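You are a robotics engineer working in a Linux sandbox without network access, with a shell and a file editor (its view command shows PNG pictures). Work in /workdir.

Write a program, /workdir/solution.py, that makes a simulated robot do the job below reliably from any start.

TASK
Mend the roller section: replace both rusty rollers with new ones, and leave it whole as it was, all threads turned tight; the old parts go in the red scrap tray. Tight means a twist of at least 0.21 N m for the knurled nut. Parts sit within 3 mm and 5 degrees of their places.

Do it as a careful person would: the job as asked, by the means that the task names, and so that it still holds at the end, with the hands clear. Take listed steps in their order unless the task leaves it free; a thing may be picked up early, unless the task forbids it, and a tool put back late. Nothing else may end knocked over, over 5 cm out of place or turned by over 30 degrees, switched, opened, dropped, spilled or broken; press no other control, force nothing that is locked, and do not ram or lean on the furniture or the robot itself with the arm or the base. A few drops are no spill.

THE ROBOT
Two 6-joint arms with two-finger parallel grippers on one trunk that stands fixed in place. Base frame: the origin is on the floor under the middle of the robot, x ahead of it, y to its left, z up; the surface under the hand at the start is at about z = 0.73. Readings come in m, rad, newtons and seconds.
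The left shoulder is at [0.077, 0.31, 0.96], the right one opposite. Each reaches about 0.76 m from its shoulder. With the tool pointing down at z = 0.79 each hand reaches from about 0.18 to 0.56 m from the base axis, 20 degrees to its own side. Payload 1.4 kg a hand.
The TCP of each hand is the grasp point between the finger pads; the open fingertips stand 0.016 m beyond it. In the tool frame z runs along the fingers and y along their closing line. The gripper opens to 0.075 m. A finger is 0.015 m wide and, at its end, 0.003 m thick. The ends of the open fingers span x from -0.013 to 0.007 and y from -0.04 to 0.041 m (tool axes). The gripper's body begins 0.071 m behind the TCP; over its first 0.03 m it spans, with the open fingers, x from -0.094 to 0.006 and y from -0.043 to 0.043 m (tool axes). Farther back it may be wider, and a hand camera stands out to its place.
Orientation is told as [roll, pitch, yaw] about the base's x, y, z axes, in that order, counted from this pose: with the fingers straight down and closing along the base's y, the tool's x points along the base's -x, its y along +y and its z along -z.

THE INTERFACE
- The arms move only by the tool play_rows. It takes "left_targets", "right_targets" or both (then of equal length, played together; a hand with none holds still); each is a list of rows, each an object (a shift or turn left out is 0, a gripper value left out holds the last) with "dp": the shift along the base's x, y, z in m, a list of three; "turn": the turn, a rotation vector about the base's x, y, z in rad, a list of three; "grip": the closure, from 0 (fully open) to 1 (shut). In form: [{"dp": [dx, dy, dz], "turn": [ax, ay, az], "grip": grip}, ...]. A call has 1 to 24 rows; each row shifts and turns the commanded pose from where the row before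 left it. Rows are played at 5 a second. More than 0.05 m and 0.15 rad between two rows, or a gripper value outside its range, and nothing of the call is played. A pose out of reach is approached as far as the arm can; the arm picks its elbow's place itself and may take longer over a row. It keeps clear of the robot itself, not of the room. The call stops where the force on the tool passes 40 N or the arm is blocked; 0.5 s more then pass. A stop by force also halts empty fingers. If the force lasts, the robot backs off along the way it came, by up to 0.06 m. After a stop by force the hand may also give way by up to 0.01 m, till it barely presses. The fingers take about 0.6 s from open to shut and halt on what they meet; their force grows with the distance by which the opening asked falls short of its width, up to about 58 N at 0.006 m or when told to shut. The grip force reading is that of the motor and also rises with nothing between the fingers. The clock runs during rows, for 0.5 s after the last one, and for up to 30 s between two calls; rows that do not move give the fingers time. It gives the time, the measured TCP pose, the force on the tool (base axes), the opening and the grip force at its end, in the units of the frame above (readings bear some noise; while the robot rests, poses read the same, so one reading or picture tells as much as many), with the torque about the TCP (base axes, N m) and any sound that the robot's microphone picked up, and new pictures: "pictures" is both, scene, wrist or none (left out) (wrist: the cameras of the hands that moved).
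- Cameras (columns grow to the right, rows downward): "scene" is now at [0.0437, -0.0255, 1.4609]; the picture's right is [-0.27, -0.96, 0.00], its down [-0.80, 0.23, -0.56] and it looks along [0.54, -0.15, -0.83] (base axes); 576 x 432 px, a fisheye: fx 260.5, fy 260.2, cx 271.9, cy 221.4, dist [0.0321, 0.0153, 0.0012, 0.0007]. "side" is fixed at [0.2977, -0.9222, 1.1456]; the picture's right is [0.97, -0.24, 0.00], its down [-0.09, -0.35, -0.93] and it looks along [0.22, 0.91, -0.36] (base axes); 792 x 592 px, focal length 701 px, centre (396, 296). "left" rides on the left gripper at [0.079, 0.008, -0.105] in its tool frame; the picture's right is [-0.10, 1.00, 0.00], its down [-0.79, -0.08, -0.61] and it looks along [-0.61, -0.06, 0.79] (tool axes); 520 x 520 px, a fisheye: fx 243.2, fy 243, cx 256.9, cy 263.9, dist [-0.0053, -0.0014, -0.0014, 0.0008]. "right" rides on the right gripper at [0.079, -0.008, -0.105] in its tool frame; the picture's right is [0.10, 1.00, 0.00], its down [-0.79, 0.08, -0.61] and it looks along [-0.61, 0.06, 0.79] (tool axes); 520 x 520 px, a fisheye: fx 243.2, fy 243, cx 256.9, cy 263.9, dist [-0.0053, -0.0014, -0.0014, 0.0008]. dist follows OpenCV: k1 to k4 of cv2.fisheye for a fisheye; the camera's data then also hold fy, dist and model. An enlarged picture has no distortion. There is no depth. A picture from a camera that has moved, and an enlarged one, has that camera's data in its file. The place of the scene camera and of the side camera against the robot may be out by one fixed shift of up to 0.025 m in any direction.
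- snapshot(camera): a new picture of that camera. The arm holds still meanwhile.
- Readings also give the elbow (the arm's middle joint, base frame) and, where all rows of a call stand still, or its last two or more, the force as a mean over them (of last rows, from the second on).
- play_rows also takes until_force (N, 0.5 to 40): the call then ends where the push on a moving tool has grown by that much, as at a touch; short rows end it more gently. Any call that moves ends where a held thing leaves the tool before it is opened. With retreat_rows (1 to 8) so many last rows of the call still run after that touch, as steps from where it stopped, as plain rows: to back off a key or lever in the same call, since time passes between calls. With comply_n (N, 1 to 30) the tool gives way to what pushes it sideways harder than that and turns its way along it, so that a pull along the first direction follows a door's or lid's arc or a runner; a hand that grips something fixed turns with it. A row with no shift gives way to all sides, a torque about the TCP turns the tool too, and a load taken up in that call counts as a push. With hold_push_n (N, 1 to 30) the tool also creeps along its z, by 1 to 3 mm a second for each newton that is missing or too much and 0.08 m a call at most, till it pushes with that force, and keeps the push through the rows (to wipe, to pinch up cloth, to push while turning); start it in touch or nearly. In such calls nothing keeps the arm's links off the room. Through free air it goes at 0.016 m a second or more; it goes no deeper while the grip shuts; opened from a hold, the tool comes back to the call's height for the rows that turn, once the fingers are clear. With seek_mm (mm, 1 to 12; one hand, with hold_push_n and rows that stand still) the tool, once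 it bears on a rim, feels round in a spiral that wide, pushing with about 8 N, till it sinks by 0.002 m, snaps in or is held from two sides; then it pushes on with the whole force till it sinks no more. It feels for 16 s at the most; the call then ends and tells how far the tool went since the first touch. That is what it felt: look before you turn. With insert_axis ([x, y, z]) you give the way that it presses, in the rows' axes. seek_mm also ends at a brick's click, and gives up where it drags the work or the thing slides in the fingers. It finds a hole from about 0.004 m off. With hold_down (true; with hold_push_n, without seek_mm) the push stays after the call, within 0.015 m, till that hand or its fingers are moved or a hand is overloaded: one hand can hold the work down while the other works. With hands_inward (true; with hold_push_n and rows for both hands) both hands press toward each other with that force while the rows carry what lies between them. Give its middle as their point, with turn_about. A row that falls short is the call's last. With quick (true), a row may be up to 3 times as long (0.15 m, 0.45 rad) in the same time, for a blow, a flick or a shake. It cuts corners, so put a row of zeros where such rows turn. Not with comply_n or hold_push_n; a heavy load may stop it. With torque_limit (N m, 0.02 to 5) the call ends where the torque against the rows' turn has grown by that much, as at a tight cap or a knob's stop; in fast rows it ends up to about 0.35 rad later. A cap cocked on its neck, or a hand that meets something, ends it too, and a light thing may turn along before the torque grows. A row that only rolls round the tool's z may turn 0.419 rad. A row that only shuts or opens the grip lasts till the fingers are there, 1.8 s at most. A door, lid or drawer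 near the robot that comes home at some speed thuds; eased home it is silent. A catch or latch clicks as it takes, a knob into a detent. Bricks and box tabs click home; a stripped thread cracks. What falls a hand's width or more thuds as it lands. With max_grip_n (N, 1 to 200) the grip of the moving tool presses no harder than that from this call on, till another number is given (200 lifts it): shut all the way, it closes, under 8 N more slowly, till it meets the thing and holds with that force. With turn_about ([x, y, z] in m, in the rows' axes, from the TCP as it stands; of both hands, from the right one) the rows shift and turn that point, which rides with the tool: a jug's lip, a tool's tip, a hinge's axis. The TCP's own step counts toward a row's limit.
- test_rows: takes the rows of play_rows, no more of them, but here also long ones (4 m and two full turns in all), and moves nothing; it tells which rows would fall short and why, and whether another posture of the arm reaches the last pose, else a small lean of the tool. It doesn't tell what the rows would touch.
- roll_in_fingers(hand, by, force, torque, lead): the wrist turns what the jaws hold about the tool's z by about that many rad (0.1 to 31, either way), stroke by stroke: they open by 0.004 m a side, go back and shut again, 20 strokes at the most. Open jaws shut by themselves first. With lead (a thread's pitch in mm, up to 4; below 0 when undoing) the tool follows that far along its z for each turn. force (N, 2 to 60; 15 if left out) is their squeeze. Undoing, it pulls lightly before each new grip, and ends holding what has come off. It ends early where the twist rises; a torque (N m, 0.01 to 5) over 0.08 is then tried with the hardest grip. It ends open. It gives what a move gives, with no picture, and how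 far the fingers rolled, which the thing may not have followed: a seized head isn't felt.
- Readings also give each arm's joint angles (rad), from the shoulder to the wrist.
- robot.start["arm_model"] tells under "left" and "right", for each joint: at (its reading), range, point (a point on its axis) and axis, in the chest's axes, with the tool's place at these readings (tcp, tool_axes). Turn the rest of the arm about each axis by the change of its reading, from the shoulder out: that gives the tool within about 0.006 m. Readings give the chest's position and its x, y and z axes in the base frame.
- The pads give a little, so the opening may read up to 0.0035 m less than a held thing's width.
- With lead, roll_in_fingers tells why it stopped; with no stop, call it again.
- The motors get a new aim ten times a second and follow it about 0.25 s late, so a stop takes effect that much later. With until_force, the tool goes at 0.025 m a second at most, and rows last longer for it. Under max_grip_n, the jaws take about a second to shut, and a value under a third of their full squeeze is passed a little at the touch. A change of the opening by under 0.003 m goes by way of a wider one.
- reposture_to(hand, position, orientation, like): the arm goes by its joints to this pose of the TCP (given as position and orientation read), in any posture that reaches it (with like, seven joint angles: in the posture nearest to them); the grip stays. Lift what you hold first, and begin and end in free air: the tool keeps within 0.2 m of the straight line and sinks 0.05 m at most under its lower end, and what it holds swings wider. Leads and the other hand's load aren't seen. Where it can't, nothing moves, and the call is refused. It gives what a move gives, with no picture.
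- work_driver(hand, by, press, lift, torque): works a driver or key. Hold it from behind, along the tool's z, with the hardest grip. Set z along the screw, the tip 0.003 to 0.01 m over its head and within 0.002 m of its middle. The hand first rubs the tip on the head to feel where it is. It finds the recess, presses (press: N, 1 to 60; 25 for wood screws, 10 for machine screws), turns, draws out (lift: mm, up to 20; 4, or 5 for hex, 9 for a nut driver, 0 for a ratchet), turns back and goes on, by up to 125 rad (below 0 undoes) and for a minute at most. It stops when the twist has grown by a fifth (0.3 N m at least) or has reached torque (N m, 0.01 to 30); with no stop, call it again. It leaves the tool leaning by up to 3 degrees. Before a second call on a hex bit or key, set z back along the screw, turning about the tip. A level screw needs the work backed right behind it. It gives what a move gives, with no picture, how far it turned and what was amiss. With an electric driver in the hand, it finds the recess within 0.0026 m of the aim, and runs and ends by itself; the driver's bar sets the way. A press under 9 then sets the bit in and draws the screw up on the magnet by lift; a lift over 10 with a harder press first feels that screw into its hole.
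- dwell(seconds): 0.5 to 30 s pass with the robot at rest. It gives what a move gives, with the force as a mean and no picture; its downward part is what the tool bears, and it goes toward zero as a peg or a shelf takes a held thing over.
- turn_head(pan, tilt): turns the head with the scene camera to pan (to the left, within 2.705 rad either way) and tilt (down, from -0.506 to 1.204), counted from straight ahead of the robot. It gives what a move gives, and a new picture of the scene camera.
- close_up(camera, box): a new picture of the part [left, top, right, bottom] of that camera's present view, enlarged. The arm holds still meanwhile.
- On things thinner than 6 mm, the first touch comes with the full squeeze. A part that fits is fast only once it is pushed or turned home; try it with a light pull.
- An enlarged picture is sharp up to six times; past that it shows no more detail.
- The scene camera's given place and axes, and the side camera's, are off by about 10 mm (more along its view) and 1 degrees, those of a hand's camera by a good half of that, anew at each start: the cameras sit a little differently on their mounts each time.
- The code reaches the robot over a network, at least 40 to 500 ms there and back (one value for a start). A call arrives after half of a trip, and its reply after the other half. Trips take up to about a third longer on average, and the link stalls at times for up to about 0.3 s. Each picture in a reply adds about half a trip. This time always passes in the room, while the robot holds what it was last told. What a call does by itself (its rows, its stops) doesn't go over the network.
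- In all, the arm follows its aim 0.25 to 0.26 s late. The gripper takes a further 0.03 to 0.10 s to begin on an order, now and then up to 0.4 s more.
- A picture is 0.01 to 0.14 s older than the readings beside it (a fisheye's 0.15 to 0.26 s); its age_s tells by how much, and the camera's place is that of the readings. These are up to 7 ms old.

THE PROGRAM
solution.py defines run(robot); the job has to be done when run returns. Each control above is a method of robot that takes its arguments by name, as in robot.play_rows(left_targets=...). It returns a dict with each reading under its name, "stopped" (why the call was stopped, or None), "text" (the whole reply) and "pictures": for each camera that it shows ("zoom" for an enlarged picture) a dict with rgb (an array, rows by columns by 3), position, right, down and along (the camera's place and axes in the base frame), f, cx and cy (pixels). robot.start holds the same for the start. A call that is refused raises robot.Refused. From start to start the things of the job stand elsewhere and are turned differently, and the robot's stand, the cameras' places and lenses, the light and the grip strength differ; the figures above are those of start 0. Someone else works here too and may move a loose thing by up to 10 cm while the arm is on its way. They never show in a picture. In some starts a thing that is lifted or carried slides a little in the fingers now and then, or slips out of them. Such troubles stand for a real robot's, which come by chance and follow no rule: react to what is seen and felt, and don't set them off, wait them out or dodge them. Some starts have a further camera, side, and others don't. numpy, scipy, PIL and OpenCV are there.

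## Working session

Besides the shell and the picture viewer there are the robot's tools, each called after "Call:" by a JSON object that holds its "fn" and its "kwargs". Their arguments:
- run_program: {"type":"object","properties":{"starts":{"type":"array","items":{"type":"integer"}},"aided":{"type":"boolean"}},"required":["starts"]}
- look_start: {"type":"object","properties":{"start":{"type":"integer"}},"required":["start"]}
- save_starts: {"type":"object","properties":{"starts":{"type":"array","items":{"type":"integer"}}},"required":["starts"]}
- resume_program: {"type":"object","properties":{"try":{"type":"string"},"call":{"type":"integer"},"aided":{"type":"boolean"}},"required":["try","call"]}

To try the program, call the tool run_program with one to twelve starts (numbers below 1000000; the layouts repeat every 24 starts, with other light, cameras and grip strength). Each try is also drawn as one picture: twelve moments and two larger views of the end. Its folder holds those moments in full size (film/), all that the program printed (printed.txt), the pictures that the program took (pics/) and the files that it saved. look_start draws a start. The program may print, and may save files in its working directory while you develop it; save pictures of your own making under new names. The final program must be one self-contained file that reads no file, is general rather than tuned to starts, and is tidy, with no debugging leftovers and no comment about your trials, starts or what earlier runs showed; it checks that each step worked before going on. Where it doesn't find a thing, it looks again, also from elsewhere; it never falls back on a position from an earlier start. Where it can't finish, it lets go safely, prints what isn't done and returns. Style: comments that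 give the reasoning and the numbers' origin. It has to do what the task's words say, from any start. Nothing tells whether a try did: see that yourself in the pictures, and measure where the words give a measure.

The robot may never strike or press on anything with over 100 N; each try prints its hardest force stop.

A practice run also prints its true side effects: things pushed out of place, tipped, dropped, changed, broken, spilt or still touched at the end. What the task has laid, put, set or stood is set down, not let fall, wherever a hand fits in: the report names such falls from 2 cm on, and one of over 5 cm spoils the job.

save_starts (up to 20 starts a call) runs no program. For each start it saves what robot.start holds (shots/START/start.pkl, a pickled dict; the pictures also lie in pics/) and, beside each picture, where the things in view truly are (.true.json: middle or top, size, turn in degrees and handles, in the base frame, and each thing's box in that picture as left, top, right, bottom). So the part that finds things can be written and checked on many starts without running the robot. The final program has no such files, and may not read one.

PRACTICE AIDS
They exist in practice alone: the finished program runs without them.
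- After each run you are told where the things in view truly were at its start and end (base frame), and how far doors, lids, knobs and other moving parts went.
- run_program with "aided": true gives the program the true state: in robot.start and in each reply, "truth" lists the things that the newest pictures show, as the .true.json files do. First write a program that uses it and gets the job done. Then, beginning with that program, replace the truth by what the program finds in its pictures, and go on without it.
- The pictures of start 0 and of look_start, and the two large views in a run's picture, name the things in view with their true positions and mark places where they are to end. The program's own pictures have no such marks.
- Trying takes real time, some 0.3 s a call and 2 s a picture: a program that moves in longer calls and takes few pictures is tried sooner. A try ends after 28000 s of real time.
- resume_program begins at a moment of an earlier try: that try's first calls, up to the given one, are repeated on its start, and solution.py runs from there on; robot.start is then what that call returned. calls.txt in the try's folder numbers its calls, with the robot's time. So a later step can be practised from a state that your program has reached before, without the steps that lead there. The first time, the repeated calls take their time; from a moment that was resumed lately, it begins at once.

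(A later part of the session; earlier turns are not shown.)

```bash
cd /workdir; cat src/p15_parts* src/p17_grip* 
```

```text
# Sizes in m, measured in enlarged pictures of the hand cameras. The section's own axes are u along the rollers
# and away from the robot, v along the bars and z up from the table. A bar or roller lies along its own x.
TABLE_Z = 0.73
RAIL_U = 0.093
RAIL_TOP = 0.05
SLOT_V = (-0.105, -0.035, 0.035, 0.105)
AXLE_Z = 0.044
PIN_V = 0.145
PIN_TOP = 0.06
STUD_TOP = 0.08
BAR_HEIGHT = 0.018
KNOB_Z = 0.014
ROLLER_SEATS = [pose((0, v, AXLE_Z)) for v in SLOT_V]
BAR_SEATS = [pose((u, 0, RAIL_TOP + BAR_HEIGHT / 2), rot(Z * np.pi / 2)) for u in (-RAIL_U, RAIL_U)]
NUT_SEATS = [pose((u, 0, RAIL_TOP + BAR_HEIGHT + KNOB_Z)) for u in (-RAIL_U, RAIL_U)]


def frame_solids():
    """The rails' tops shine, while their upright faces mirror the table and show no edge against it."""
    solids = [box((-0.085, 0.085), (side * 0.1215, side * 0.16), (0, 0.004), STEEL) for side in (-1, 1)]
    cuts = [-0.16] + [v + side * 0.007 for v in SLOT_V for side in (-1, 1)] + [0.16]
    for u in (-RAIL_U, RAIL_U):
        us = u - 0.008, u + 0.008
        solids.append(box(us, (-0.16, 0.16), (0, RAIL_TOP - 0.0003), MIRROR, False))
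        solids += [box(us, vs, (RAIL_TOP - 0.0003, RAIL_TOP), STEEL) for vs in zip(cuts[::2], cuts[1::2])]
        solids.append(Drum((u, 0, RAIL_TOP), (u, 0, STUD_TOP), 0.004, MIRROR, False))
        solids += [Drum((u, v, RAIL_TOP), (u, v, PIN_TOP), 0.003, MIRROR, False) for v in (-PIN_V, PIN_V)]
    return solids


def bar_solids():
    top = BAR_HEIGHT / 2
    return [box((-0.16, 0.16), (-0.008, 0.008), (-top, top), YELLOW)] + [
        Drum((x, 0, top - 0.001), (x, 0, top + 0.0001), radius, HOLE)
        for x, radius in ((-PIN_V, 0.0033), (0, 0.005), (PIN_V, 0.0033))]


def nut_solids():
    """The nut's origin is the middle of its knob; a brass collar lies under that."""
    return [Drum(-0.007 * Z, 0.007 * Z, 0.015, DARK), Drum(0.007 * Z, 0.0071 * Z, 0.015, SHEEN, False),
            Drum(-KNOB_Z * Z, -0.007 * Z, 0.0075, MIRROR, False)]


def roller_solids(rusty):
    return [Drum(-0.078 * X, 0.078 * X, 0.02, RUST if rusty else STEEL),
            Drum(-0.0825 * X, 0.0825 * X, 0.0195, DARK if rusty else BLUE), Drum(-0.1 * X, 0.1 * X, 0.005, STEEL)]


def tray_solids():
    walls = [box((side * 0.119, side * 0.123), (-0.078, 0.078), (0, 0.045), RED) for side in (-1, 1)]
    walls += [box((-0.123, 0.123), (side * 0.074, side * 0.078), (0, 0.045), RED) for side in (-1, 1)]
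    return walls + [box((-0.123, 0.123), (-0.078, 0.078), (0, 0.003), RED, False)]


def cradle_solids():
    return [box((-0.07, 0.07), (-0.075, 0.075), (0, 0.018), DARK)]


def leaflet_solids():
    """An A3 sheet on a stand that leans back by 27 degrees; its origin is the middle of its front edge."""
    return [Block([(x, y, z) for x, z in ((0, 0), (0.135, 0.265), (0.19, 0)) for y in (-0.21, 0.21)], MIRROR, False)]


# A finger is a wedge with these cross sections in the tool frame: z, its two bounds in x, and its thickness.
FINGER = np.array([(0.016, -0.008, 0.0047, 0.0031), (-0.0135, -0.0293, 0.0063, 0.0071),
                   (-0.05, -0.0525, 0.0073, 0.0211)])
FULL_OPENING = 0.075
FULL_SQUEEZE = 200
ROOM = Body([box((-1, 2), (-2, 2), (TABLE_Z - 0.1, TABLE_Z), TABLE, False),
             box((-0.1, 0.17), (-0.45, 0.45), (0.8, 0.91), DARK, False)], np.eye(4))


def hand_solids(width):
    solids = [box((-0.096, 0.008), (-0.045 - width / 4, 0.045 + width / 4), (-0.2, -0.064), HAND, False)]
    for side in (-1, 1):
        solids.append(box((-0.06, 0.008), (side * width / 2, side * (width / 2 + 0.025)), (-0.064, -0.0502), HAND, False))
        for pair in zip(FINGER, FINGER[1:]):
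            solids.append(Block([(x, side * (width / 2 + y), z) for z, x0, x1, thick in pair
                                 for x in (x0, x1) for y in (0.0004, thick)], HAND))
    return solids


def hand_balls(width):
    """Balls that fill the fingers, the gripper's body, the wrist and the camera on its stalk. A finger counts as
    the whole wedge from its tip to its carriage, whose far corner is at x = -0.092, z = -0.068."""
    balls = []
    for z in (0.0145, 0.009, 0.002, -0.006, -0.015, -0.026, -0.038, -0.05, -0.062):
        x0, x1, r = -0.0085 + 0.99 * (z - 0.016), 0.005 - 0.03 * (z - 0.016), 0.00155 - 0.135 * (z - 0.016)
        balls += [(x, side * (width / 2 + r), z, r) for side in (-1, 1) for x in np.linspace(x0 + r, x1 - r, 4)]
    balls += [(x, y, -0.086, 0.017) for x in np.linspace(-0.079, -0.009, 3) for y in np.linspace(-0.036, 0.036, 3)]
    balls += [(-0.044, 0, z, 0.045) for z in (-0.12, -0.17, -0.23)]
    balls += [(0.083, 0, -0.111, 0.021), (0.055, 0, -0.118, 0.012), (0.025, 0, -0.122, 0.012)]
    return np.array(balls)


def hold(pitch, reach, offset=0.0, yaw=0.0):
    """The tool in a thing's axes. The fingertips pass the thing's x axis by `reach` at `offset` from its middle,
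    and the tool leans along that axis by `pitch` (degrees)."""
    # The pad's middle lies 3 mm beside the tool's axis.
    return pose(offset * X, tool_axes(*np.radians([yaw, pitch]))) @ pose((0.003, 0, reach - FINGER[0, 0]))


class Grip:
    """How a sort of thing is held: its `holds` and the turns that leave it `alike`, each with a cost, its `size`
    between the fingers and their `opening` around it, its weight (N), the `lift` that takes it clear of its
    seat, how far it may `slide` in the hand (m, degrees; tool axes), and balls that fill it. On the way into its
    seat it has to pass `ledges`: each has a height over the seat, meets the thing at some distance from its
    middle, leaves it some play (m along, m across, rad about the vertical), and may have a taper that centres it
    under some push (N)."""

    def __init__(self, solids, holds, alike, size, opening, weight, lift, slide, balls, ledges):
        poses, costs = (np.array(column) for column in zip(*holds))
        clear = clearance(poses, hand_balls(opening), [Body(solids, np.eye(4))]) > 0.004
        self.holds, self.costs = poses[clear], costs[clear]
        self.alike, self.alike_costs = (np.array(column) for column in zip(*alike))
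        self.size, self.opening, self.weight, self.lift, self.slide = size, opening, weight, lift, slide
        self.widths, self.balls, self.ledges = (size + 0.007, opening), np.array(balls), ledges
        self.span = np.max(self.balls[:, 0] + self.balls[:, 3])

    def fits(self, width):
        """Whether shut fingers at this width hold such a thing; the pads give, so it reads up to 3.5 mm too thin."""
        return -0.0045 < width - self.size < 0.004


# An upright hold in the middle is the surest; a leaning one, or one off the middle, only adds reach.
NUT_GRIP = Grip(nut_solids(), [(hold(lean, 0.007), (lean / 30) ** 2) for lean in (0, 10, 20, 28, 35, 42, 47)],
                [(turned(Z * a), 0) for a in np.radians(np.arange(0, 360, 15))],
                0.03, 0.052, 0.4, 0.016, ((0.003, 0, 0.002), (0, 3, 0)), [(0, 0, 0, 0.016)],
                [(0.0045, 0, (0.0011, 0.0011, 1), 0)])
# A bar lies flat between the pads, so a hand that leans across it rolls it, and then it binds on its stud and pins.
BAR_GRIP = Grip(bar_solids(),
                [(hold(pitch, reach - abs(pitch) / 8000, offset, yaw),
                  (pitch / 30) ** 2 + (offset / 0.028) ** 2 + (0.005 - reach) / 0.004)
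                 for pitch in (-28, -20, -12, 0, 12, 24, 32, 38, 44, 50) for reach in (0.002, 0.005)
                 for offset in (-0.07, 0, 0.07) for yaw in (0, 180)],
                [(turned(X * np.radians(roll)), 1.2 * abs(roll)) for roll in np.r_[-3.75:4:2.5, -25:26:2.5]],
                0.016, 0.036, 2.5, 0.042, ((0.006, 0, 0.003), (1, 4, 0)),
                [(x, 0, 0, 0.01) for x in np.linspace(-0.15, 0.15, 21)],
                [(STUD_TOP - RAIL_TOP, 0, (0.0014, 0.0014, 1), 5)])
ROLLER_GRIP = Grip(roller_solids(False),
                   [(hold(pitch, reach, offset), (pitch / 35) ** 2 + (offset / 0.04) ** 2 + (0.011 - reach) / 0.008)
                    for pitch in (-25, -12, 0, 15, 30, 40, 48) for reach in (0.0065, 0.011)
                    for offset in np.linspace(-0.066, 0.066, 7)],
                   [(turned(X * a) @ turned(Z * b), 0) for a in np.radians(np.arange(-36, 37, 12)) for b in (0, np.pi)],
                   0.04, 0.052, 3.6, 0.045, ((0.008, 0, 0.004), (0, 5, 0)),
                   [(x, 0, 0, 0.02) for x in np.linspace(-0.066, 0.066, 9)] + [(x, 0, 0, 0.006) for x in (-0.094, 0.094)],
                   [(0.025, 0.084, (0.0023, 0.01, 1), 0), (0.011, RAIL_U, (1, 0.003, 0.03), 0)])
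```

```bash
cd /workdir; cat src/p25_find*
```

```text
@functools.lru_cache(6)
def colour_classes(view):
    """For each stuff, how much each pixel looks like it (0 to 1). Colours are taken against the green mat's,
    which cancels the camera's cast and exposure; the bounds are the ranges that the stuffs then cover."""
    log = np.log(view.rgb + 8)
    image = np.dstack([log[..., 0] - log[..., 1], log[..., 2] - log[..., 1], log.mean(-1)])
    # The mat is the greenest of the greenish colours that cover much of the table in front of the robot.
    zone = np.mgrid[0.15:0.8:0.008, -0.7:0.8:0.008, TABLE_Z:1].reshape(3, -1).T
    pixels = view.project(zone)
    seen = view.sample(pixels[None], image)[0][view.shows(pixels) & ((zone - view.T[:3, 3]) @ view.T[:3, 2] > 0)]
    seen = np.vstack([seen[seen[:, 2] > 4.2], (-0.23, -0.03, 4.9)])
    counts, reds, blues = np.histogram2d(*seen.T[:2], (25, 20), ((-0.54, -0.04), (-0.24, 0.16)))
    counts = cv2.blur(counts, (3, 3))
    peaks = np.argwhere((counts == cv2.dilate(counts, np.ones((5, 5)))) & (counts >= 0.2 * counts.max()))
    i, j = min(peaks, key=sum)
    mat = seen[np.abs(seen[:, :2] - (reds[i] + 0.01, blues[j] + 0.01)).max(1) < 0.05]
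    red, blue, light = np.moveaxis(image - np.median(mat, 0).astype(np.float32), -1, 0)

    def within(a, low, high):
        return np.clip(0.5 + np.minimum(a - low, high - a) / 0.05, 0, 1)

    # In strong light the top of a bar is burnt out to white.
    burnt = (view.rgb[..., :2] > np.maximum(0.97 * view.rgb[..., :2].max((0, 1)), 225)).all(-1)
    return {TABLE: within(red, -0.09, 0.09) * within(blue, -0.09, 0.08),
            YELLOW: np.maximum(within(red, 0.14, 0.47) * within(blue, -9, -0.13), np.float32(0.8) * burnt),
            RUST: within(red, 0.46, 0.8) * within(blue, -0.5, -0.06),
            BLUE: within(red, -9, 0.05) * within(blue, 0.22, 9),
            STEEL: within(red, 0.08, 0.42) * within(blue, -0.15, 0.2) * within(light + 4 * (0.1 - blue), -0.25, 9),
            DARK: within(red, 0.05, 0.34) * within(red + blue, 0.21, 0.65) * within(light, -9, -0.04),
            RED: within(red - 2 * np.clip(-blue, -0.1, 0.1), 0.72, 9) * within(blue, -0.3, 0.3)}


class TopView:
    """A square of the level z as the views show it, later views over earlier ones. Each stuff's map runs from -1
    (not that) to 1, and is 0 where the level is out of sight, behind one of the `known` bodies, or over one
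    that may look the same."""

    def __init__(self, views, z, centre, half, known=()):
        self.cell, self.z = max(0.002, half / 160), z
        steps = np.arange(-half, half, self.cell)
        self.points = np.stack(np.broadcast_arrays(centre[0] + steps, centre[1] + steps[:, None], z), -1)
        self.maps = {}
        for view in views:
            pixels = view.project(self.points)
            seen = view.shows(pixels) & ((self.points - view.T[:3, 3]) @ view.T[:3, 2] > 0.01)
            for stuff, image in colour_classes(view).items():
                self.maps[stuff] = np.where(seen, 2 * view.sample(pixels, image) - 1, self.maps.get(stuff, 0))
        eye = views[0].T[:3, 3]
        depth, shown, _ = (a.reshape(self.points.shape[:2])
                           for a in cast(eye, unit(self.points.reshape(-1, 3) - eye), known))
        for stuff, image in self.maps.items():
            hidden = (depth < np.linalg.norm(self.points - eye, axis=-1)) | (np.isin(shown, (stuff, MIRROR)) & (depth < 9))
            self.maps[stuff] = np.float32(image * (cv2.dilate(np.uint8(hidden), np.ones((3, 3))) == 0))

    def matches(self, pattern, turns, count):
        """The best few places for a pattern of (stuff, weight, xs, ys) rectangles, as (score, pose)."""
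        size = int(max(np.hypot(np.abs(xs).max(), np.abs(ys).max()) for _, _, xs, ys in pattern) / self.cell) + 2
        gx, gy = np.meshgrid(*[np.arange(-size, size + 1) * self.cell] * 2)
        scores = []
        for yaw in turns:
            x, y = gx * np.cos(yaw) + gy * np.sin(yaw), gy * np.cos(yaw) - gx * np.sin(yaw)
            kernels = {}
            for stuff, weight, xs, ys in pattern:
                inside = (x >= min(xs)) & (x <= max(xs)) & (y >= min(ys)) & (y <= max(ys))
                kernels[stuff] = kernels.get(stuff, 0) + weight * inside / max(inside.sum(), 1)
            scores.append(sum(cv2.filter2D(self.maps[stuff], -1, kernel, borderType=cv2.BORDER_CONSTANT)
                              for stuff, kernel in kernels.items()))
        score, best = np.max(scores, 0), np.argmax(scores, 0)
        found = []
        for _ in range(count):
            i = np.unravel_index(score.argmax(), score.shape)
            T = pose(self.points[i], rot(Z * turns[best[i]]))
            found.append((score[i], T))
            score[np.all(np.abs(apply(inv(T), self.points)[..., :2]) < (0.6 * size * self.cell, 0.03), -1)] = -9
        return found


def patch(stuff, x, y, gap):
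    """A rectangle of one stuff with half sizes x and y, and other stuff around it from `gap` on."""
    return [(stuff, 0.5, (-x, x), (-y, y))] + [
        part for s in (-1, 1) for part in ((stuff, -0.18, (-x, x), (s * (y + gap), s * (y + gap + 0.012))),
                                           (stuff, -0.07, (s * (x + gap), s * (x + gap + 0.02)), (-y, y)))]


HALF_TURN = np.radians(np.arange(0, 180, 4))
FRAME_PATTERN = [(RUST, 0.3, (-0.07, 0.07), (-0.125, 0.125))] + [
    part for u in (-RAIL_U, RAIL_U) for part in ((YELLOW, 0.5, (u - 0.008, u + 0.008), (-0.16, 0.16)),
                                                 (YELLOW, -0.1, (u - 0.01, u + 0.01), (0.165, 0.2)),
                                                 (YELLOW, -0.1, (u - 0.01, u + 0.01), (-0.2, -0.165)))]
LEAFLET_PATTERN = [(TABLE, -0.4, (0, 0.03), (-0.21, 0.21)), (TABLE, 0.3, (-0.025, 0), (-0.21, 0.21)),
                   (TABLE, 0.15, (0, 0.03), (0.22, 0.26)), (TABLE, 0.15, (0, 0.03), (-0.26, -0.22))]


class Kind:
    """A sort of thing: its solids, its origin's height when it lies on the table, the level and pattern by which
    a top view shows it, how far (m, degrees; in its own axes) it may be from such a match, and how it is held or
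    by how much its `bed` raises what lies in it."""

    def __init__(self, name, solids, rest, level, pattern, doubt, grip=None, turns=HALF_TURN, bed=0.0):
        self.name, self.solids, self.rest, self.level = name, solids, rest, level
        self.pattern, self.doubt, self.grip, self.turns, self.bed = pattern, doubt, grip, turns, bed


ON_STUD = (0.0006, 0.0006, 0.003), (0.5, 0.5, 0)
ASLANT = (0.008, 0.005, 0.008), (0, 5, 3)
ROLLER_DOUBT = (0.007, 0.004, 0.005), (0, 3, 3)
NEW_ROLLER_PATTERN = patch(STEEL, 0.076, 0.015, 0.009) + [(BLUE, -0.4, (-0.06, 0.06), (-0.015, 0.015))] + [
    (BLUE, 0.2, (s * 0.072, s * 0.098), (-0.018, 0.018)) for s in (-1, 1)]
NUT = Kind("nut", nut_solids(), KNOB_Z, 0.016, patch(DARK, 0.011, 0.011, 0.013),
           ((0.004, 0.004, 0.002), (1, 1, 0)), NUT_GRIP, [0.0])
BAR = Kind("bar", bar_solids(), BAR_HEIGHT / 2, 0.014, patch(YELLOW, 0.158, 0.008, 0.012),
           ((0.007, 0.004, 0.002), (0.5, 0.5, 2)), BAR_GRIP)
OLD_ROLLER = Kind("rusty roller", roller_solids(True), 0.02, 0.024, patch(RUST, 0.078, 0.018, 0.006), ROLLER_DOUBT,
                  ROLLER_GRIP)
NEW_ROLLER = Kind("new roller", roller_solids(False), 0.02, 0.026, NEW_ROLLER_PATTERN, ROLLER_DOUBT, ROLLER_GRIP)
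TRAY = Kind("scrap tray", tray_solids(), 0, 0.025, patch(RED, 0.123, 0.078, 0.012),
            ((0.008, 0.008, 0.0005), (0.3, 0.3, 3)), bed=0.003)
CRADLE = Kind("cradle", cradle_solids(), 0, 0.014, patch(DARK, 0.07, 0.075, 0.008),
              ((0.007, 0.007, 0.002), (0.5, 0.5, 4)), bed=0.008)


class Thing(Body):
    """A loose thing. It is `seated` while it is a part of the section, and `lost` while its place is unknown;
    a part's `home` is its pose in the whole section."""

    def __init__(self, kind, T, seated=False, lost=False):
        super().__init__(kind.solids, T)
        self.kind, self.seated, self.lost, self.home = kind, seated, lost, None


def showing(view, thing, others):
    """Of 400 places within a thing's bounds, the pixels at which the view should show its main stuff."""
    points = apply(thing.T, thing.low + np.random.default_rng(0).random((400, 3)) * (thing.high - thing.low))
    pixels = view.project(points)
    _, stuff, owner = cast(view.T[:3, 3], unit(points - view.T[:3, 3]), [thing, *others])
    return pixels[(owner == 0) & (stuff == thing.solids[0].stuff) & view.shows(pixels)]


def colour_share(view, thing, others):
    """The share of what the view should show of a thing that has its main colour; 0 if it shows too little."""
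    pixels = showing(view, thing, others)
    return view.sample(pixels[None], colour_classes(view)[thing.solids[0].stuff]).mean() if len(pixels) > 25 else 0.0


def refine(view, thing, others, doubt=None):
    """The thing's pose fitted to the view near where it is believed to be, and the share of its edges found
    there, which is 0 if it isn't there. The usual prior also allows for some error in the camera's place."""
    root = spread(*doubt, thing.T) if doubt else np.hstack([spread(*thing.kind.doubt, thing.T),
                                                            spread((0.003, 0.003, 0.0005), 0)[:, :3]])
    motion, share, _ = fit(view, [thing], others, thing.T[:3, 3], root)
    T = motion @ thing.T
    # Gleam can spoil a thing's colour and a like background its edges, so either may make up for the other.
    return T, share if share > 0.35 and share + 0.7 * colour_share(view, thing.at(T), others) > 0.8 else 0.0


def rest_height(kind, T, beneath):
    """The height of a loose thing at the place T, where it may lie in one of the things `beneath`."""
    beds = [b.kind.bed for b in beneath if np.all(np.abs(apply(inv(b.T), T[:3, 3])[:2]) < b.high[:2] - 0.01)]
    return TABLE_Z + kind.rest + max(beds, default=0) * (kind.grip is not None)


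def hunt(views, kind, known, beneath, centre, half, mat):
    """Where the views show a thing of this kind on the mat around a place, apart from the `known` bodies and
    maybe on those `beneath`, and the share of its edges found; None unless a candidate's edges bear it out or
    its colours are beyond doubt. A part that has slipped may also lie aslant on the rails or on the rollers."""
    best = 0.92, None, 0.0
    for lift in (0, 0.033, 0.06) if kind.grip else (0,):
        top = TopView(views, TABLE_Z + kind.level + lift, centre, half, known)
        for score, T in top.matches(kind.pattern, kind.turns, 4):
            seeing = [view for view in views if view.shows(view.project(T[:3, 3]), 5)]
            if score < 0.2 or not seeing or not mat.holds(T[:3, 3]):
                continue
            if any(body.solids is kind.solids and np.linalg.norm(body.T[:2, 3] - T[:2, 3]) < 0.02 for body in known):
                continue
            T[2, 3] = rest_height(kind, T, beneath) + lift
            if lift and clearance(T[None], kind.grip.balls, known + beneath)[0] > 0.015:
                continue
            view = max(seeing, key=lambda v: v.f[0] * v.shows(v.project(apply(T, kind.solids[0].corners))).mean())
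            fitted, share = refine(view, Thing(kind, T), known + beneath, ASLANT if lift else None)
            if share:
                # The distance is the least sure part of a fit, and nothing sinks into what it lies on.
                ray = fitted[:3, 3] - view.T[:3, 3]
                T = pose(ray * max(0, T[2, 3] - lift - fitted[2, 3]) / ray[2]) @ fitted
            if score + share > best[0] and (share > 0.55 or not lift):
                best = score + share, T, share
        if best[2] > 0.7:
            break
    return best[1:]


class Mat:
    """The green mat that the work lies on: its outline, and how far each place on it is from unknown things."""

    def __init__(self, views, centre, half):
        self.views, self.centre, self.half = views, centre, half
        top = TopView(views, TABLE_Z, centre, half)
        self.cell, self.points = top.cell, top.points
        green = cv2.morphologyEx((top.maps[TABLE] > 0).astype(np.uint8), cv2.MORPH_OPEN, np.ones((3, 3)))
        _, labels, stats, _ = cv2.connectedComponentsWithStats(green)
        # The things on the mat may cut it into pieces, so all but the crumbs count.
        areas = stats[1:, cv2.CC_STAT_AREA]
        pieces = 1 + np.flatnonzero(areas > 0.04 * areas.max()) if len(areas) else [0]
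        self.hull = ConvexHull(self.points[np.isin(labels, pieces)][:, :2]).equations
        self.survey([])

    def holds(self, points):
        return (points[..., :2] @ self.hull[:, :2].T + self.hull[:, 2]).max(-1) < 0

    def survey(self, known):
        """What `known` bodies hide counts as free, since they are kept clear of by their own shapes."""
        seen = TopView(self.views, TABLE_Z, self.centre, self.half, known).maps[TABLE]
        free = cv2.morphologyEx((seen >= 0).astype(np.uint8), cv2.MORPH_CLOSE, np.ones((4, 4))) * self.holds(self.points)
        self.space = cv2.distanceTransform(free.astype(np.uint8), cv2.DIST_L2, 5) * self.cell

    def room(self, points):
        cells = np.round((points[..., :2] - self.points[0, 0, :2]) / self.cell).astype(int).clip(0, len(self.space) - 1)
        return self.space[cells[..., 1], cells[..., 0]]
```

```bash
cd /workdir; cat src/p30_kin* src/p40_arm*
```

```text
class Chain:
    """The joints of one arm, from robot.start["arm_model"]: one about the vertical, three that pitch in the
    arm's plane, and two that cross in the wrist."""

    def __init__(self, model, chest):
        self.used = [i for i, (low, high) in enumerate(model["range"]) if high > low]
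        self.at, self.range, points, axes = (np.array(model[k], float)[self.used]
                                             for k in ("at", "range", "point", "axis"))
        self.points, self.axes = apply(chest, points), unit(axes) @ chest[:3, :3].T
        self.cross = np.array([np.cross(np.eye(3), a) for a in self.axes])
        self.tool = chest @ pose(model["tcp"], Rotation.from_matrix(np.transpose(model["tool_axes"])).as_matrix())
        self.upright, J, points = self.forward(np.zeros(6))
        self.upright_axes = J[3:].T
        wrist = points[4] + J[3:, 4] * ((points[5] - points[4]) @ J[3:, 4])
        self.wrist = apply(inv(self.upright), wrist)
        # In the arm's plane a point is a complex number, up + 1j * out, so that pitching multiplies it.
        self.base = points[0]
        self.links = np.diff([(p - self.base) @ (1j, 0, 1) for p in (self.base, *points[1:4], wrist)])
        self.straight = np.angle(self.links[1] / self.links[2])
        # The elbow's end is where it is nearly straight; the other joints stay a little inside their ranges.
        self.limits = self.range.T + np.array([[0.01], [-0.01]])
        self.limits[0, 2] = self.straight + 0.15

    def forward(self, q):
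        """The tool's pose, its twist for each joint, and a point on each joint's axis."""
        angle = (q - self.at)[:, None, None]
        turns = np.eye(3) + np.sin(angle) * self.cross + (1 - np.cos(angle)) * (self.cross @ self.cross)
        R, t = np.eye(3), np.zeros(3)
        points, axes = np.empty((6, 3)), np.empty((6, 3))
        for i in range(6):
            points[i], axes[i] = R @ self.points[i] + t, R @ self.axes[i]
            R = R @ turns[i]
            t = points[i] - R @ self.points[i]
        T = pose(t, R) @ self.tool
        return T, np.vstack([np.cross(axes, T[:3, 3] - points).T, axes.T]), points

    def backward(self, poses):
        """The angles, with the elbow up, for many poses; one that is too far gives a straight elbow."""
        wrist = poses[:, :3, :3] @ self.wrist + poses[:, :3, 3] - self.base
        swing = np.arctan2(wrist[:, 1], wrist[:, 0])
        R = rot(-swing[:, None] * Z) @ poses[:, :3, :3]
        pitch = np.arctan2(R[:, 0, 2], R[:, 2, 2]) % (2 * np.pi)
        q5 = np.arccos(np.clip(R[:, :, 2] @ self.upright[:3, 2], -1, 1))
        rest = rot(-q5[:, None] * self.upright_axes[4]) @ rot(-pitch[:, None] * Y) @ R @ self.upright[:3, :3].T
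        start, upper, lower, last = self.links
        span = wrist[:, 2] + 1j * np.hypot(wrist[:, 0], wrist[:, 1]) - start - last * np.exp(1j * pitch)
        cos = (np.abs(span) ** 2 - abs(upper) ** 2 - abs(lower) ** 2) / (2 * abs(upper) * abs(lower))
        q3 = self.straight + np.arccos(np.clip(cos, -1, 1))
        q2 = np.angle(span / (upper + lower * np.exp(1j * q3)))
        return np.column_stack([swing * self.upright_axes[0, 2], q2, q3, pitch - q2 - q3, q5,
                                rotvec(rest) @ self.upright_axes[5]])

    def room(self, q):
        """How far (rad) each joint is from its nearer end."""
        return np.minimum(q - self.limits[0], self.limits[1] - q)


class Calibration:
    """Where a hand and its camera truly are, given the motors' angles: a Kalman filter over the joints' offsets,
    their sag under gravity and their slack, the camera's seat on its mount, the arm's place against the work,
    and a small rest that holds only near the last posture seen."""

    OFFSET, SAG, SLACK, MOUNT, BASE, REST = (slice(6 * i, 6 * i + 6) for i in range(6))
    REST_SIZE = np.r_[[0.001] * 3, [0.002] * 3]

    def __init__(self, chain, mount):
        self.chain, self.mount = chain, mount
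        self.x = np.zeros(36)
        self.x[self.SLACK] = (0.0025, 0.0005, 0.0005, 0.001, 0.002, 0.0015)
        # Doubts in m and rad, sized so that the hand may be some millimetres and degrees off, as it is said to be.
        self.P = np.diag(np.r_[0.02, 0.02, 0.02, 0.03, 0.03, 0.03,
                               0, 0.002, 0.002, 0.008, 0.008, 0,
                               0.001, 0.0005, 0.0005, 0.001, 0.001, 0.001,
                               0.007, 0.005, 0.007, 0.006, 0.006, 0.008,
                               0.013, 0.013, 0.002, 0.003, 0.003, 0.013, self.REST_SIZE] ** 2)
        self.seen_at = chain.at
        self.load = 0.0

    def gravity(self, q):
        """Rough joint torques (N m) from the weights of the links and the load; only their run matters."""
        T, J, points = self.chain.forward(q)
        places = np.array([points[0], points[1:3].mean(0), points[2:4].mean(0), points[4], points[5],
                           apply(T, (-0.044, 0, -0.1))])
        weights = np.array([0, 14, 10, 4.5, 4, 7])[:, None]
        moment = np.cumsum((weights * places)[::-1], 0)[::-1] - np.cumsum(weights[::-1], 0)[::-1] * points
        return (np.cross(moment, -Z) * J[3:].T).sum(1) - self.load * J[2]

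    def fading(self, q):
        return np.exp(-np.linalg.norm(q - self.seen_at) / 0.8)

    def joint_error(self, q, side):
        return self.x[self.OFFSET] + self.x[self.SAG] * self.gravity(q) - self.x[self.SLACK] * side

    def base(self):
        return moved(np.eye(4), self.x[self.BASE], self.chain.base)

    def tool(self, q, side=0):
        """`side` tells for each joint which way (-1 to 1) its motor has taken up the slack."""
        T = self.base() @ self.chain.forward(q + self.joint_error(q, side))[0]
        return moved(T, self.x[self.REST] * self.fading(q))

    def postures(self, poses):
        """Motor angles for many true poses at once, good to some mrad."""
        return self.chain.backward(inv(self.base()) @ poses) - self.joint_error(self.seen_at, 0)

    def angles(self, T):
        """The motor angles, with the slack centred, that put the tool at the true pose T."""
        asked = T
        for _ in range(2):
            asked = T @ inv(self.tool(self.postures(asked[None])[0])) @ asked
        return self.postures(asked[None])[0]

    def camera_seat(self):
        return moved(self.mount, self.x[self.MOUNT])

    def slopes(self, q, side):
        """How the camera's twist about its own centre depends on the filter's state."""
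        T = self.tool(q, side)
        eye = apply(T, self.camera_seat()[:3, 3])

        def carried(pivot):
            A = np.eye(6)
            A[:3, 3:] = np.cross(np.eye(3), eye - pivot).T
            return A

        J = carried(T[:3, 3]) @ self.chain.forward(q)[1]
        return np.hstack([J, J * self.gravity(q), -J * side, np.kron(np.eye(2), T[:3, :3]),
                          carried(self.chain.base), carried(T[:3, 3])])

    def arrive(self, q):
        keep = np.ones(36)
        keep[self.REST] = self.fading(q)
        self.x, self.P = self.x * keep, self.P * np.outer(keep, keep)
        self.P[self.REST, self.REST] += np.diag(self.REST_SIZE ** 2) * (1.05 - keep[-1] ** 2)
        self.seen_at = q

    def doubt(self, q, side):
        H = self.slopes(q, side)
        return H @ self.P @ H.T

    def update(self, H, error, noise):
        gain = self.P @ H.T @ np.linalg.inv(H @ self.P @ H.T + noise)
        self.x = self.x + gain @ error
        self.P = self.P - gain @ H @ self.P
        self.P = (self.P + self.P.T) / 2


class Setback(Exception):
    """A step went wrong in a way that a new try may mend."""


def miss(A, B, span):
    """How far apart two poses put points that lie up to `span` from their origin."""
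    twist = between(A, B)
    return np.hypot(np.linalg.norm(twist[:3]), span * np.linalg.norm(twist[3:]))


def eased(path):
    """The way through these postures, with rows added where the heavy joints would start or stop so sharply that
    they overshoot and stick there. Their step may change by 0.012 rad from row to row."""
    steps = np.repeat(np.abs(np.diff(path, axis=0) * (1, 1, 0.5, 0, 0, 0)).max(1), 4)
    gone = np.cumsum(steps / 4) - steps / 8
    speed = np.sqrt(np.min(np.r_[0, steps, 0] ** 2 + 0.024 * np.abs(gone[:, None] - np.r_[0, gone, steps.sum() / 4]), 1))
    time = np.r_[0, np.cumsum(np.maximum(1, steps / (speed + 1e-9)) / 4)]
    marks = np.interp(np.linspace(0, time[-1], 1 + round(time[-1]))[1:], time, np.arange(len(time)) / 4)
    return list(np.column_stack([np.interp(marks, np.arange(len(path)), joint) for joint in np.transpose(path)]))


class Arm:
    """One arm, moved in true poses. Each joint follows its aim only once that leads by a dead band, and its link
    follows the motor only once the slack is taken up; both are added to the aim in the direction of travel."""

    # For each joint: a step too small to count as travel (rad), how much later than the big joints it follows (s),
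    # and its stiffness (N m per rad), taken from the lag under a known load.
    STILL = np.array([0.001, 0.002, 0.002, 0.003, 0.003, 0.003])
    LATE = np.array([0, 0, 0, 0.12, 0.12, 0.12])
    STIFFNESS = np.array([80, 80, 80, 10, 10, 10])
    # Dead bands toward smaller and toward larger angles, fitted to the lag in free air: rad without load, and rad
    # for each N m that the joint bears.
    BAND = np.array([[-7, -4.3, -11, -8, -11.5, -11.5], [6.7, 8.6, 9, 6, 11.5, 11.5]]) / 1000
    BAND_GROWTH = np.array([[0, -2.6, -0.4, -3.2, -16, 0], [0, 1.33, 0.4, 3.1, 16, 0]]) / 1000

    def __init__(self, robot, name):
        self.robot, self.name = robot, name
        start = robot.start
        self.chain = Chain(start["arm_model"][name], pose(start["chest position"], np.transpose(start["chest axes"])))
        self.q, self.side = self.chain.at, np.zeros(6)
        self.held, self.grasp, self.aim, self.shunned = None, None, None, []
        self.squeeze = FULL_SQUEEZE
        self.read(start)
        self.cal = Calibration(self.chain, inv(self.chain.forward(self.q)[0]) @ View(start["pictures"][name]).T)
        self.sent = self.chain.forward(self.q)[0]
        self.lead = self.BAND.copy()

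    def read(self, reply):
        self.reply = reply
        axes = Rotation.from_euler("xyz", reply[self.name + "_orientation"]).as_matrix() @ DOWN
        angles = np.array(reply[self.name + "_joint angles"])[self.chain.used]
        # The pose is read to more digits than the angles, so it is used to refine them.
        near, J, _ = self.chain.forward(angles)
        JW = J.T * np.array([1, 1, 1, 0.04, 0.04, 0.04])
        off = between(near, pose(reply[self.name + "_position"], axes))
        self.arrive(angles + np.linalg.solve(JW @ J + 0.001 * np.eye(6), JW @ off), self.q, self.side)
        self.width = reply[self.name + "_grip_width"]

    def arrive(self, q, start, side):
        """The motors are at q, where they went straight from `start` with their slack taken up to `side`."""
        self.q, self.side = q, np.clip(side + (q - start) / 0.003, -1, 1)
        if self.held:
            self.held.T = self.tool @ self.grasp

    @property
    def tool(self):
        return self.cal.tool(self.q, self.side)

    @property
    def posture(self):
        """Where the links are, as motor angles with the slack centred; an aim there keeps the arm as it is."""
        return self.q - np.abs(self.cal.x[Calibration.SLACK]) * self.side

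    def body(self):
        return Body(hand_solids(self.width), self.tool)

    def carry(self, thing):
        """From now on this thing, or none, moves with the hand."""
        self.held = thing
        self.grasp = None if thing is None else inv(self.tool) @ thing.T
        self.cal.load = 0.0 if thing is None else thing.kind.grip.weight

    def play(self, aims, width, quick):
        """Sends joint aims, one for each row, as steps of the tool's pose. The robot takes rows to four decimals,
        so it is the rounded steps that are added up to know its commanded pose."""
        if self.sent is None:
            self.resume()
        rows, longest = [], np.array([0.049, 0.148]) * (3 if quick else 1)
        for aim in aims:
            T = self.chain.forward(aim)[0]
            parts = 1 + int((np.linalg.norm(between(self.sent, T).reshape(2, 3), axis=1) / longest).max())
            for left in range(parts, 0, -1):
                step = (between(self.sent, T) / left).round(4)
                self.sent = moved(self.sent, step)
                rows.append({"dp": step[:3].tolist(), "turn": step[3:].tolist()})
                if width is not None:
                    rows[-1]["grip"] = float(1 - width / FULL_OPENING)
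        # The arm stops between calls, so a long way is cut early rather than near its end.
        for end in range(len(rows), 0, -24)[::-1]:
            targets = {self.name + "_targets": rows[max(0, end - 24):end]}
            self.read(self.robot.play_rows(**targets, quick=quick, max_grip_n=self.squeeze))
            if self.reply["stopped"] or any("out of reach" in key for key in self.reply):
                self.sent = None
                raise Setback(self.reply["stopped"] or f"the {self.name} arm fell short")

    def resume(self):
        """After rows were cut short, sets the commanded pose anew to where the arm is."""
        self.rest()
        q = np.clip(self.q + self.sag(self.q), *self.chain.limits)
        T, like = self.chain.forward(q)[0], np.zeros(7)
        like[self.chain.used] = q
        position, angles = T[:3, 3].round(4), Rotation.from_matrix(T[:3, :3] @ DOWN).as_euler("xyz").round(4)
        self.read(self.robot.reposture_to(hand=self.name, position=position.tolist(), orientation=angles.tolist(),
                                          like=like.tolist()))
        self.sent = pose(position, Rotation.from_euler("xyz", angles).as_matrix() @ DOWN)

    def rest(self):
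        """Waits for steady readings; they swing for a moment when the hand strains against something fixed."""
        for _ in range(4):
            before = self.tool
            self.read(self.robot.dwell(seconds=0.5))
            if miss(before, self.tool, 0.03) < 0.001:
                break

    def sag(self, q, push=0.0):
        """What the aims need to bear the load, less a downward push (N) that the tool is to give."""
        return (self.cal.load - push) * self.chain.forward(q)[1][2] / self.STIFFNESS

    def follow(self, postures, rest=3, width=None, free=True, push=0.0, quick=False):
        """Drags the links through postures, one for each row, and rests for some rows. In free air, how far the
        joints that moved to the last then trail their aims corrects their dead bands."""
        slack = np.abs(self.cal.x[Calibration.SLACK])
        aims, way = [], np.zeros(6)
        start, turned_at, side = self.q, self.q, self.side
        mark = before = self.posture
        postures = eased([before] + postures)
        for q in postures + postures[-1:] * rest:
            moving = np.abs(q - mark) > self.STILL
            turns = moving & (np.sign(q - mark) == -way)
            turned_at, side = np.where(turns, mark + slack * way, turned_at), np.where(turns, way, side)
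            way, mark = np.where(moving, np.sign(q - mark), way), np.where(moving, q, mark)
            low, high = self.lead + self.BAND_GROWTH * np.abs(self.cal.gravity(q))
            lead = (low + high) / 2 + way * (high - low) / 2
            aim = q + self.sag(q, push) + lead + way * slack + self.LATE * (q - before) / 0.2
            aims.append(np.clip(aim, *self.chain.limits))
            before = q
        self.play(aims, width, quick)
        self.arrive(self.q, turned_at, side)
        if free and rest > 2:
            off = aims[-1] - self.q - self.sag(self.q) - lead
            slid = (np.abs(postures[-1] - ([start] + postures)[-4:][0]) > 0.008) & (way != 0)
            self.lead[(way > 0).astype(int), np.arange(6)] += 0.3 * slid * np.clip(off, -0.01, 0.01)

    def line(self, A, B, speed):
        """Postures on the straight way from pose A to pose B, one for each row of 0.2 s."""
        twist = between(A, B)
        count = 1 + int(max(np.linalg.norm(twist[:3]) / (0.2 * speed), np.linalg.norm(twist[3:]) / 0.1))
        return [self.cal.angles(moved(A, twist * (i + 1) / count)) for i in range(count)]

    def glide(self, T, speed, **options):
        self.follow(self.line(self.tool, T, speed), **options)

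    def run_up(self, q):
        """A short way down to posture q on which every joint moves enough to slide evenly instead of jumping."""
        J = self.chain.forward(q)[1]
        back = np.linalg.solve(J.T @ J + 1e-4 * np.eye(6), J.T @ np.r_[0, 0, 0.008, 0, 0, 0])
        back[[0, 4, 5]] = 1e-6 * np.array([1, -np.sign(J[:3, 0] @ J[:3, 4]), 1])
        back = np.sign(back) * np.clip(np.abs(back), (0.009, 0.02, 0.02, 0.02, 0.02, 0.02), 0.05)
        return [q + share * back for share in (1, 1, 1, 2 / 3, 1 / 3, 0)]

    def settle(self, T, within, span, tries=3):
        """Comes down to T again and again until the tool is there."""
        for _ in range(tries):
            if miss(self.tool, T, span) < within:
                break
            self.follow(self.run_up(self.cal.angles(T)))

    def set_width(self, width, rest=2):
        """Moves the fingers while the aim is drawn back to where the arm is, so that nothing springs or presses."""
        self.follow([self.posture], rest, width, free=False)

    def press(self, squeeze):
        """Shuts the fingers with at most this force (N); with a limit they take a second longer."""
        self.squeeze = squeeze
        self.set_width(0.0, 2 if squeeze == FULL_SQUEEZE else 9)

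    def look(self):
        """A picture from this hand, placed where the camera is believed to be."""
        view = View(self.robot.snapshot(camera=self.name)["pictures"][self.name])
        self.place(view)
        return view

    def place(self, view):
        view.T = self.tool @ self.cal.camera_seat()
        if self.held:
            self.held.T = self.tool @ self.grasp

    def learn_mount(self, view):
        """The fingers show where the camera sits against them; False if they were not found."""
        view.T = self.cal.camera_seat()
        tips = np.array([0, 0, 0.005])
        motion, share, _ = fit(view, [Body(hand_solids(self.width), np.eye(4))], [], view.T[:3, 3], spread(0.006, 0.3))
        if share > 0.6:
            H = np.zeros((3, 36))
            H[:, Calibration.MOUNT] = np.hstack([np.eye(3), np.cross(np.eye(3), tips - view.T[:3, 3]).T])
            self.cal.update(H, apply(inv(motion), tips) - tips, np.diag([0.0005, 0.0003, 0.0005]) ** 2)
        self.place(view)
        return share > 0.6

    def learn_pose(self, view, known, others):
        """Corrects the calibration by the edges of bodies whose places are known; False if they were not found."""
        cal = self.cal
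        cal.arrive(self.q)
        self.place(view)
        loose = 4 * cal.doubt(self.q, self.side) + spread(0.0015, 0.4) ** 2
        motion, share, information = fit(view, known, [self.body(), *others], view.T[:3, 3], np.linalg.cholesky(loose))
        if share < 0.4:
            return False
        # The fit's own prior is taken out again, lest the filter count it as something seen.
        noise = np.linalg.inv(information + np.linalg.inv(spread(0.03, 10) ** 2))
        error = noise @ (information + np.linalg.inv(loose)) @ between(view.T, inv(motion) @ view.T)
        cal.update(cal.slopes(self.q, self.side), error, noise + spread(0.0001, 0.03) ** 2)
        self.place(view)
        return True
```

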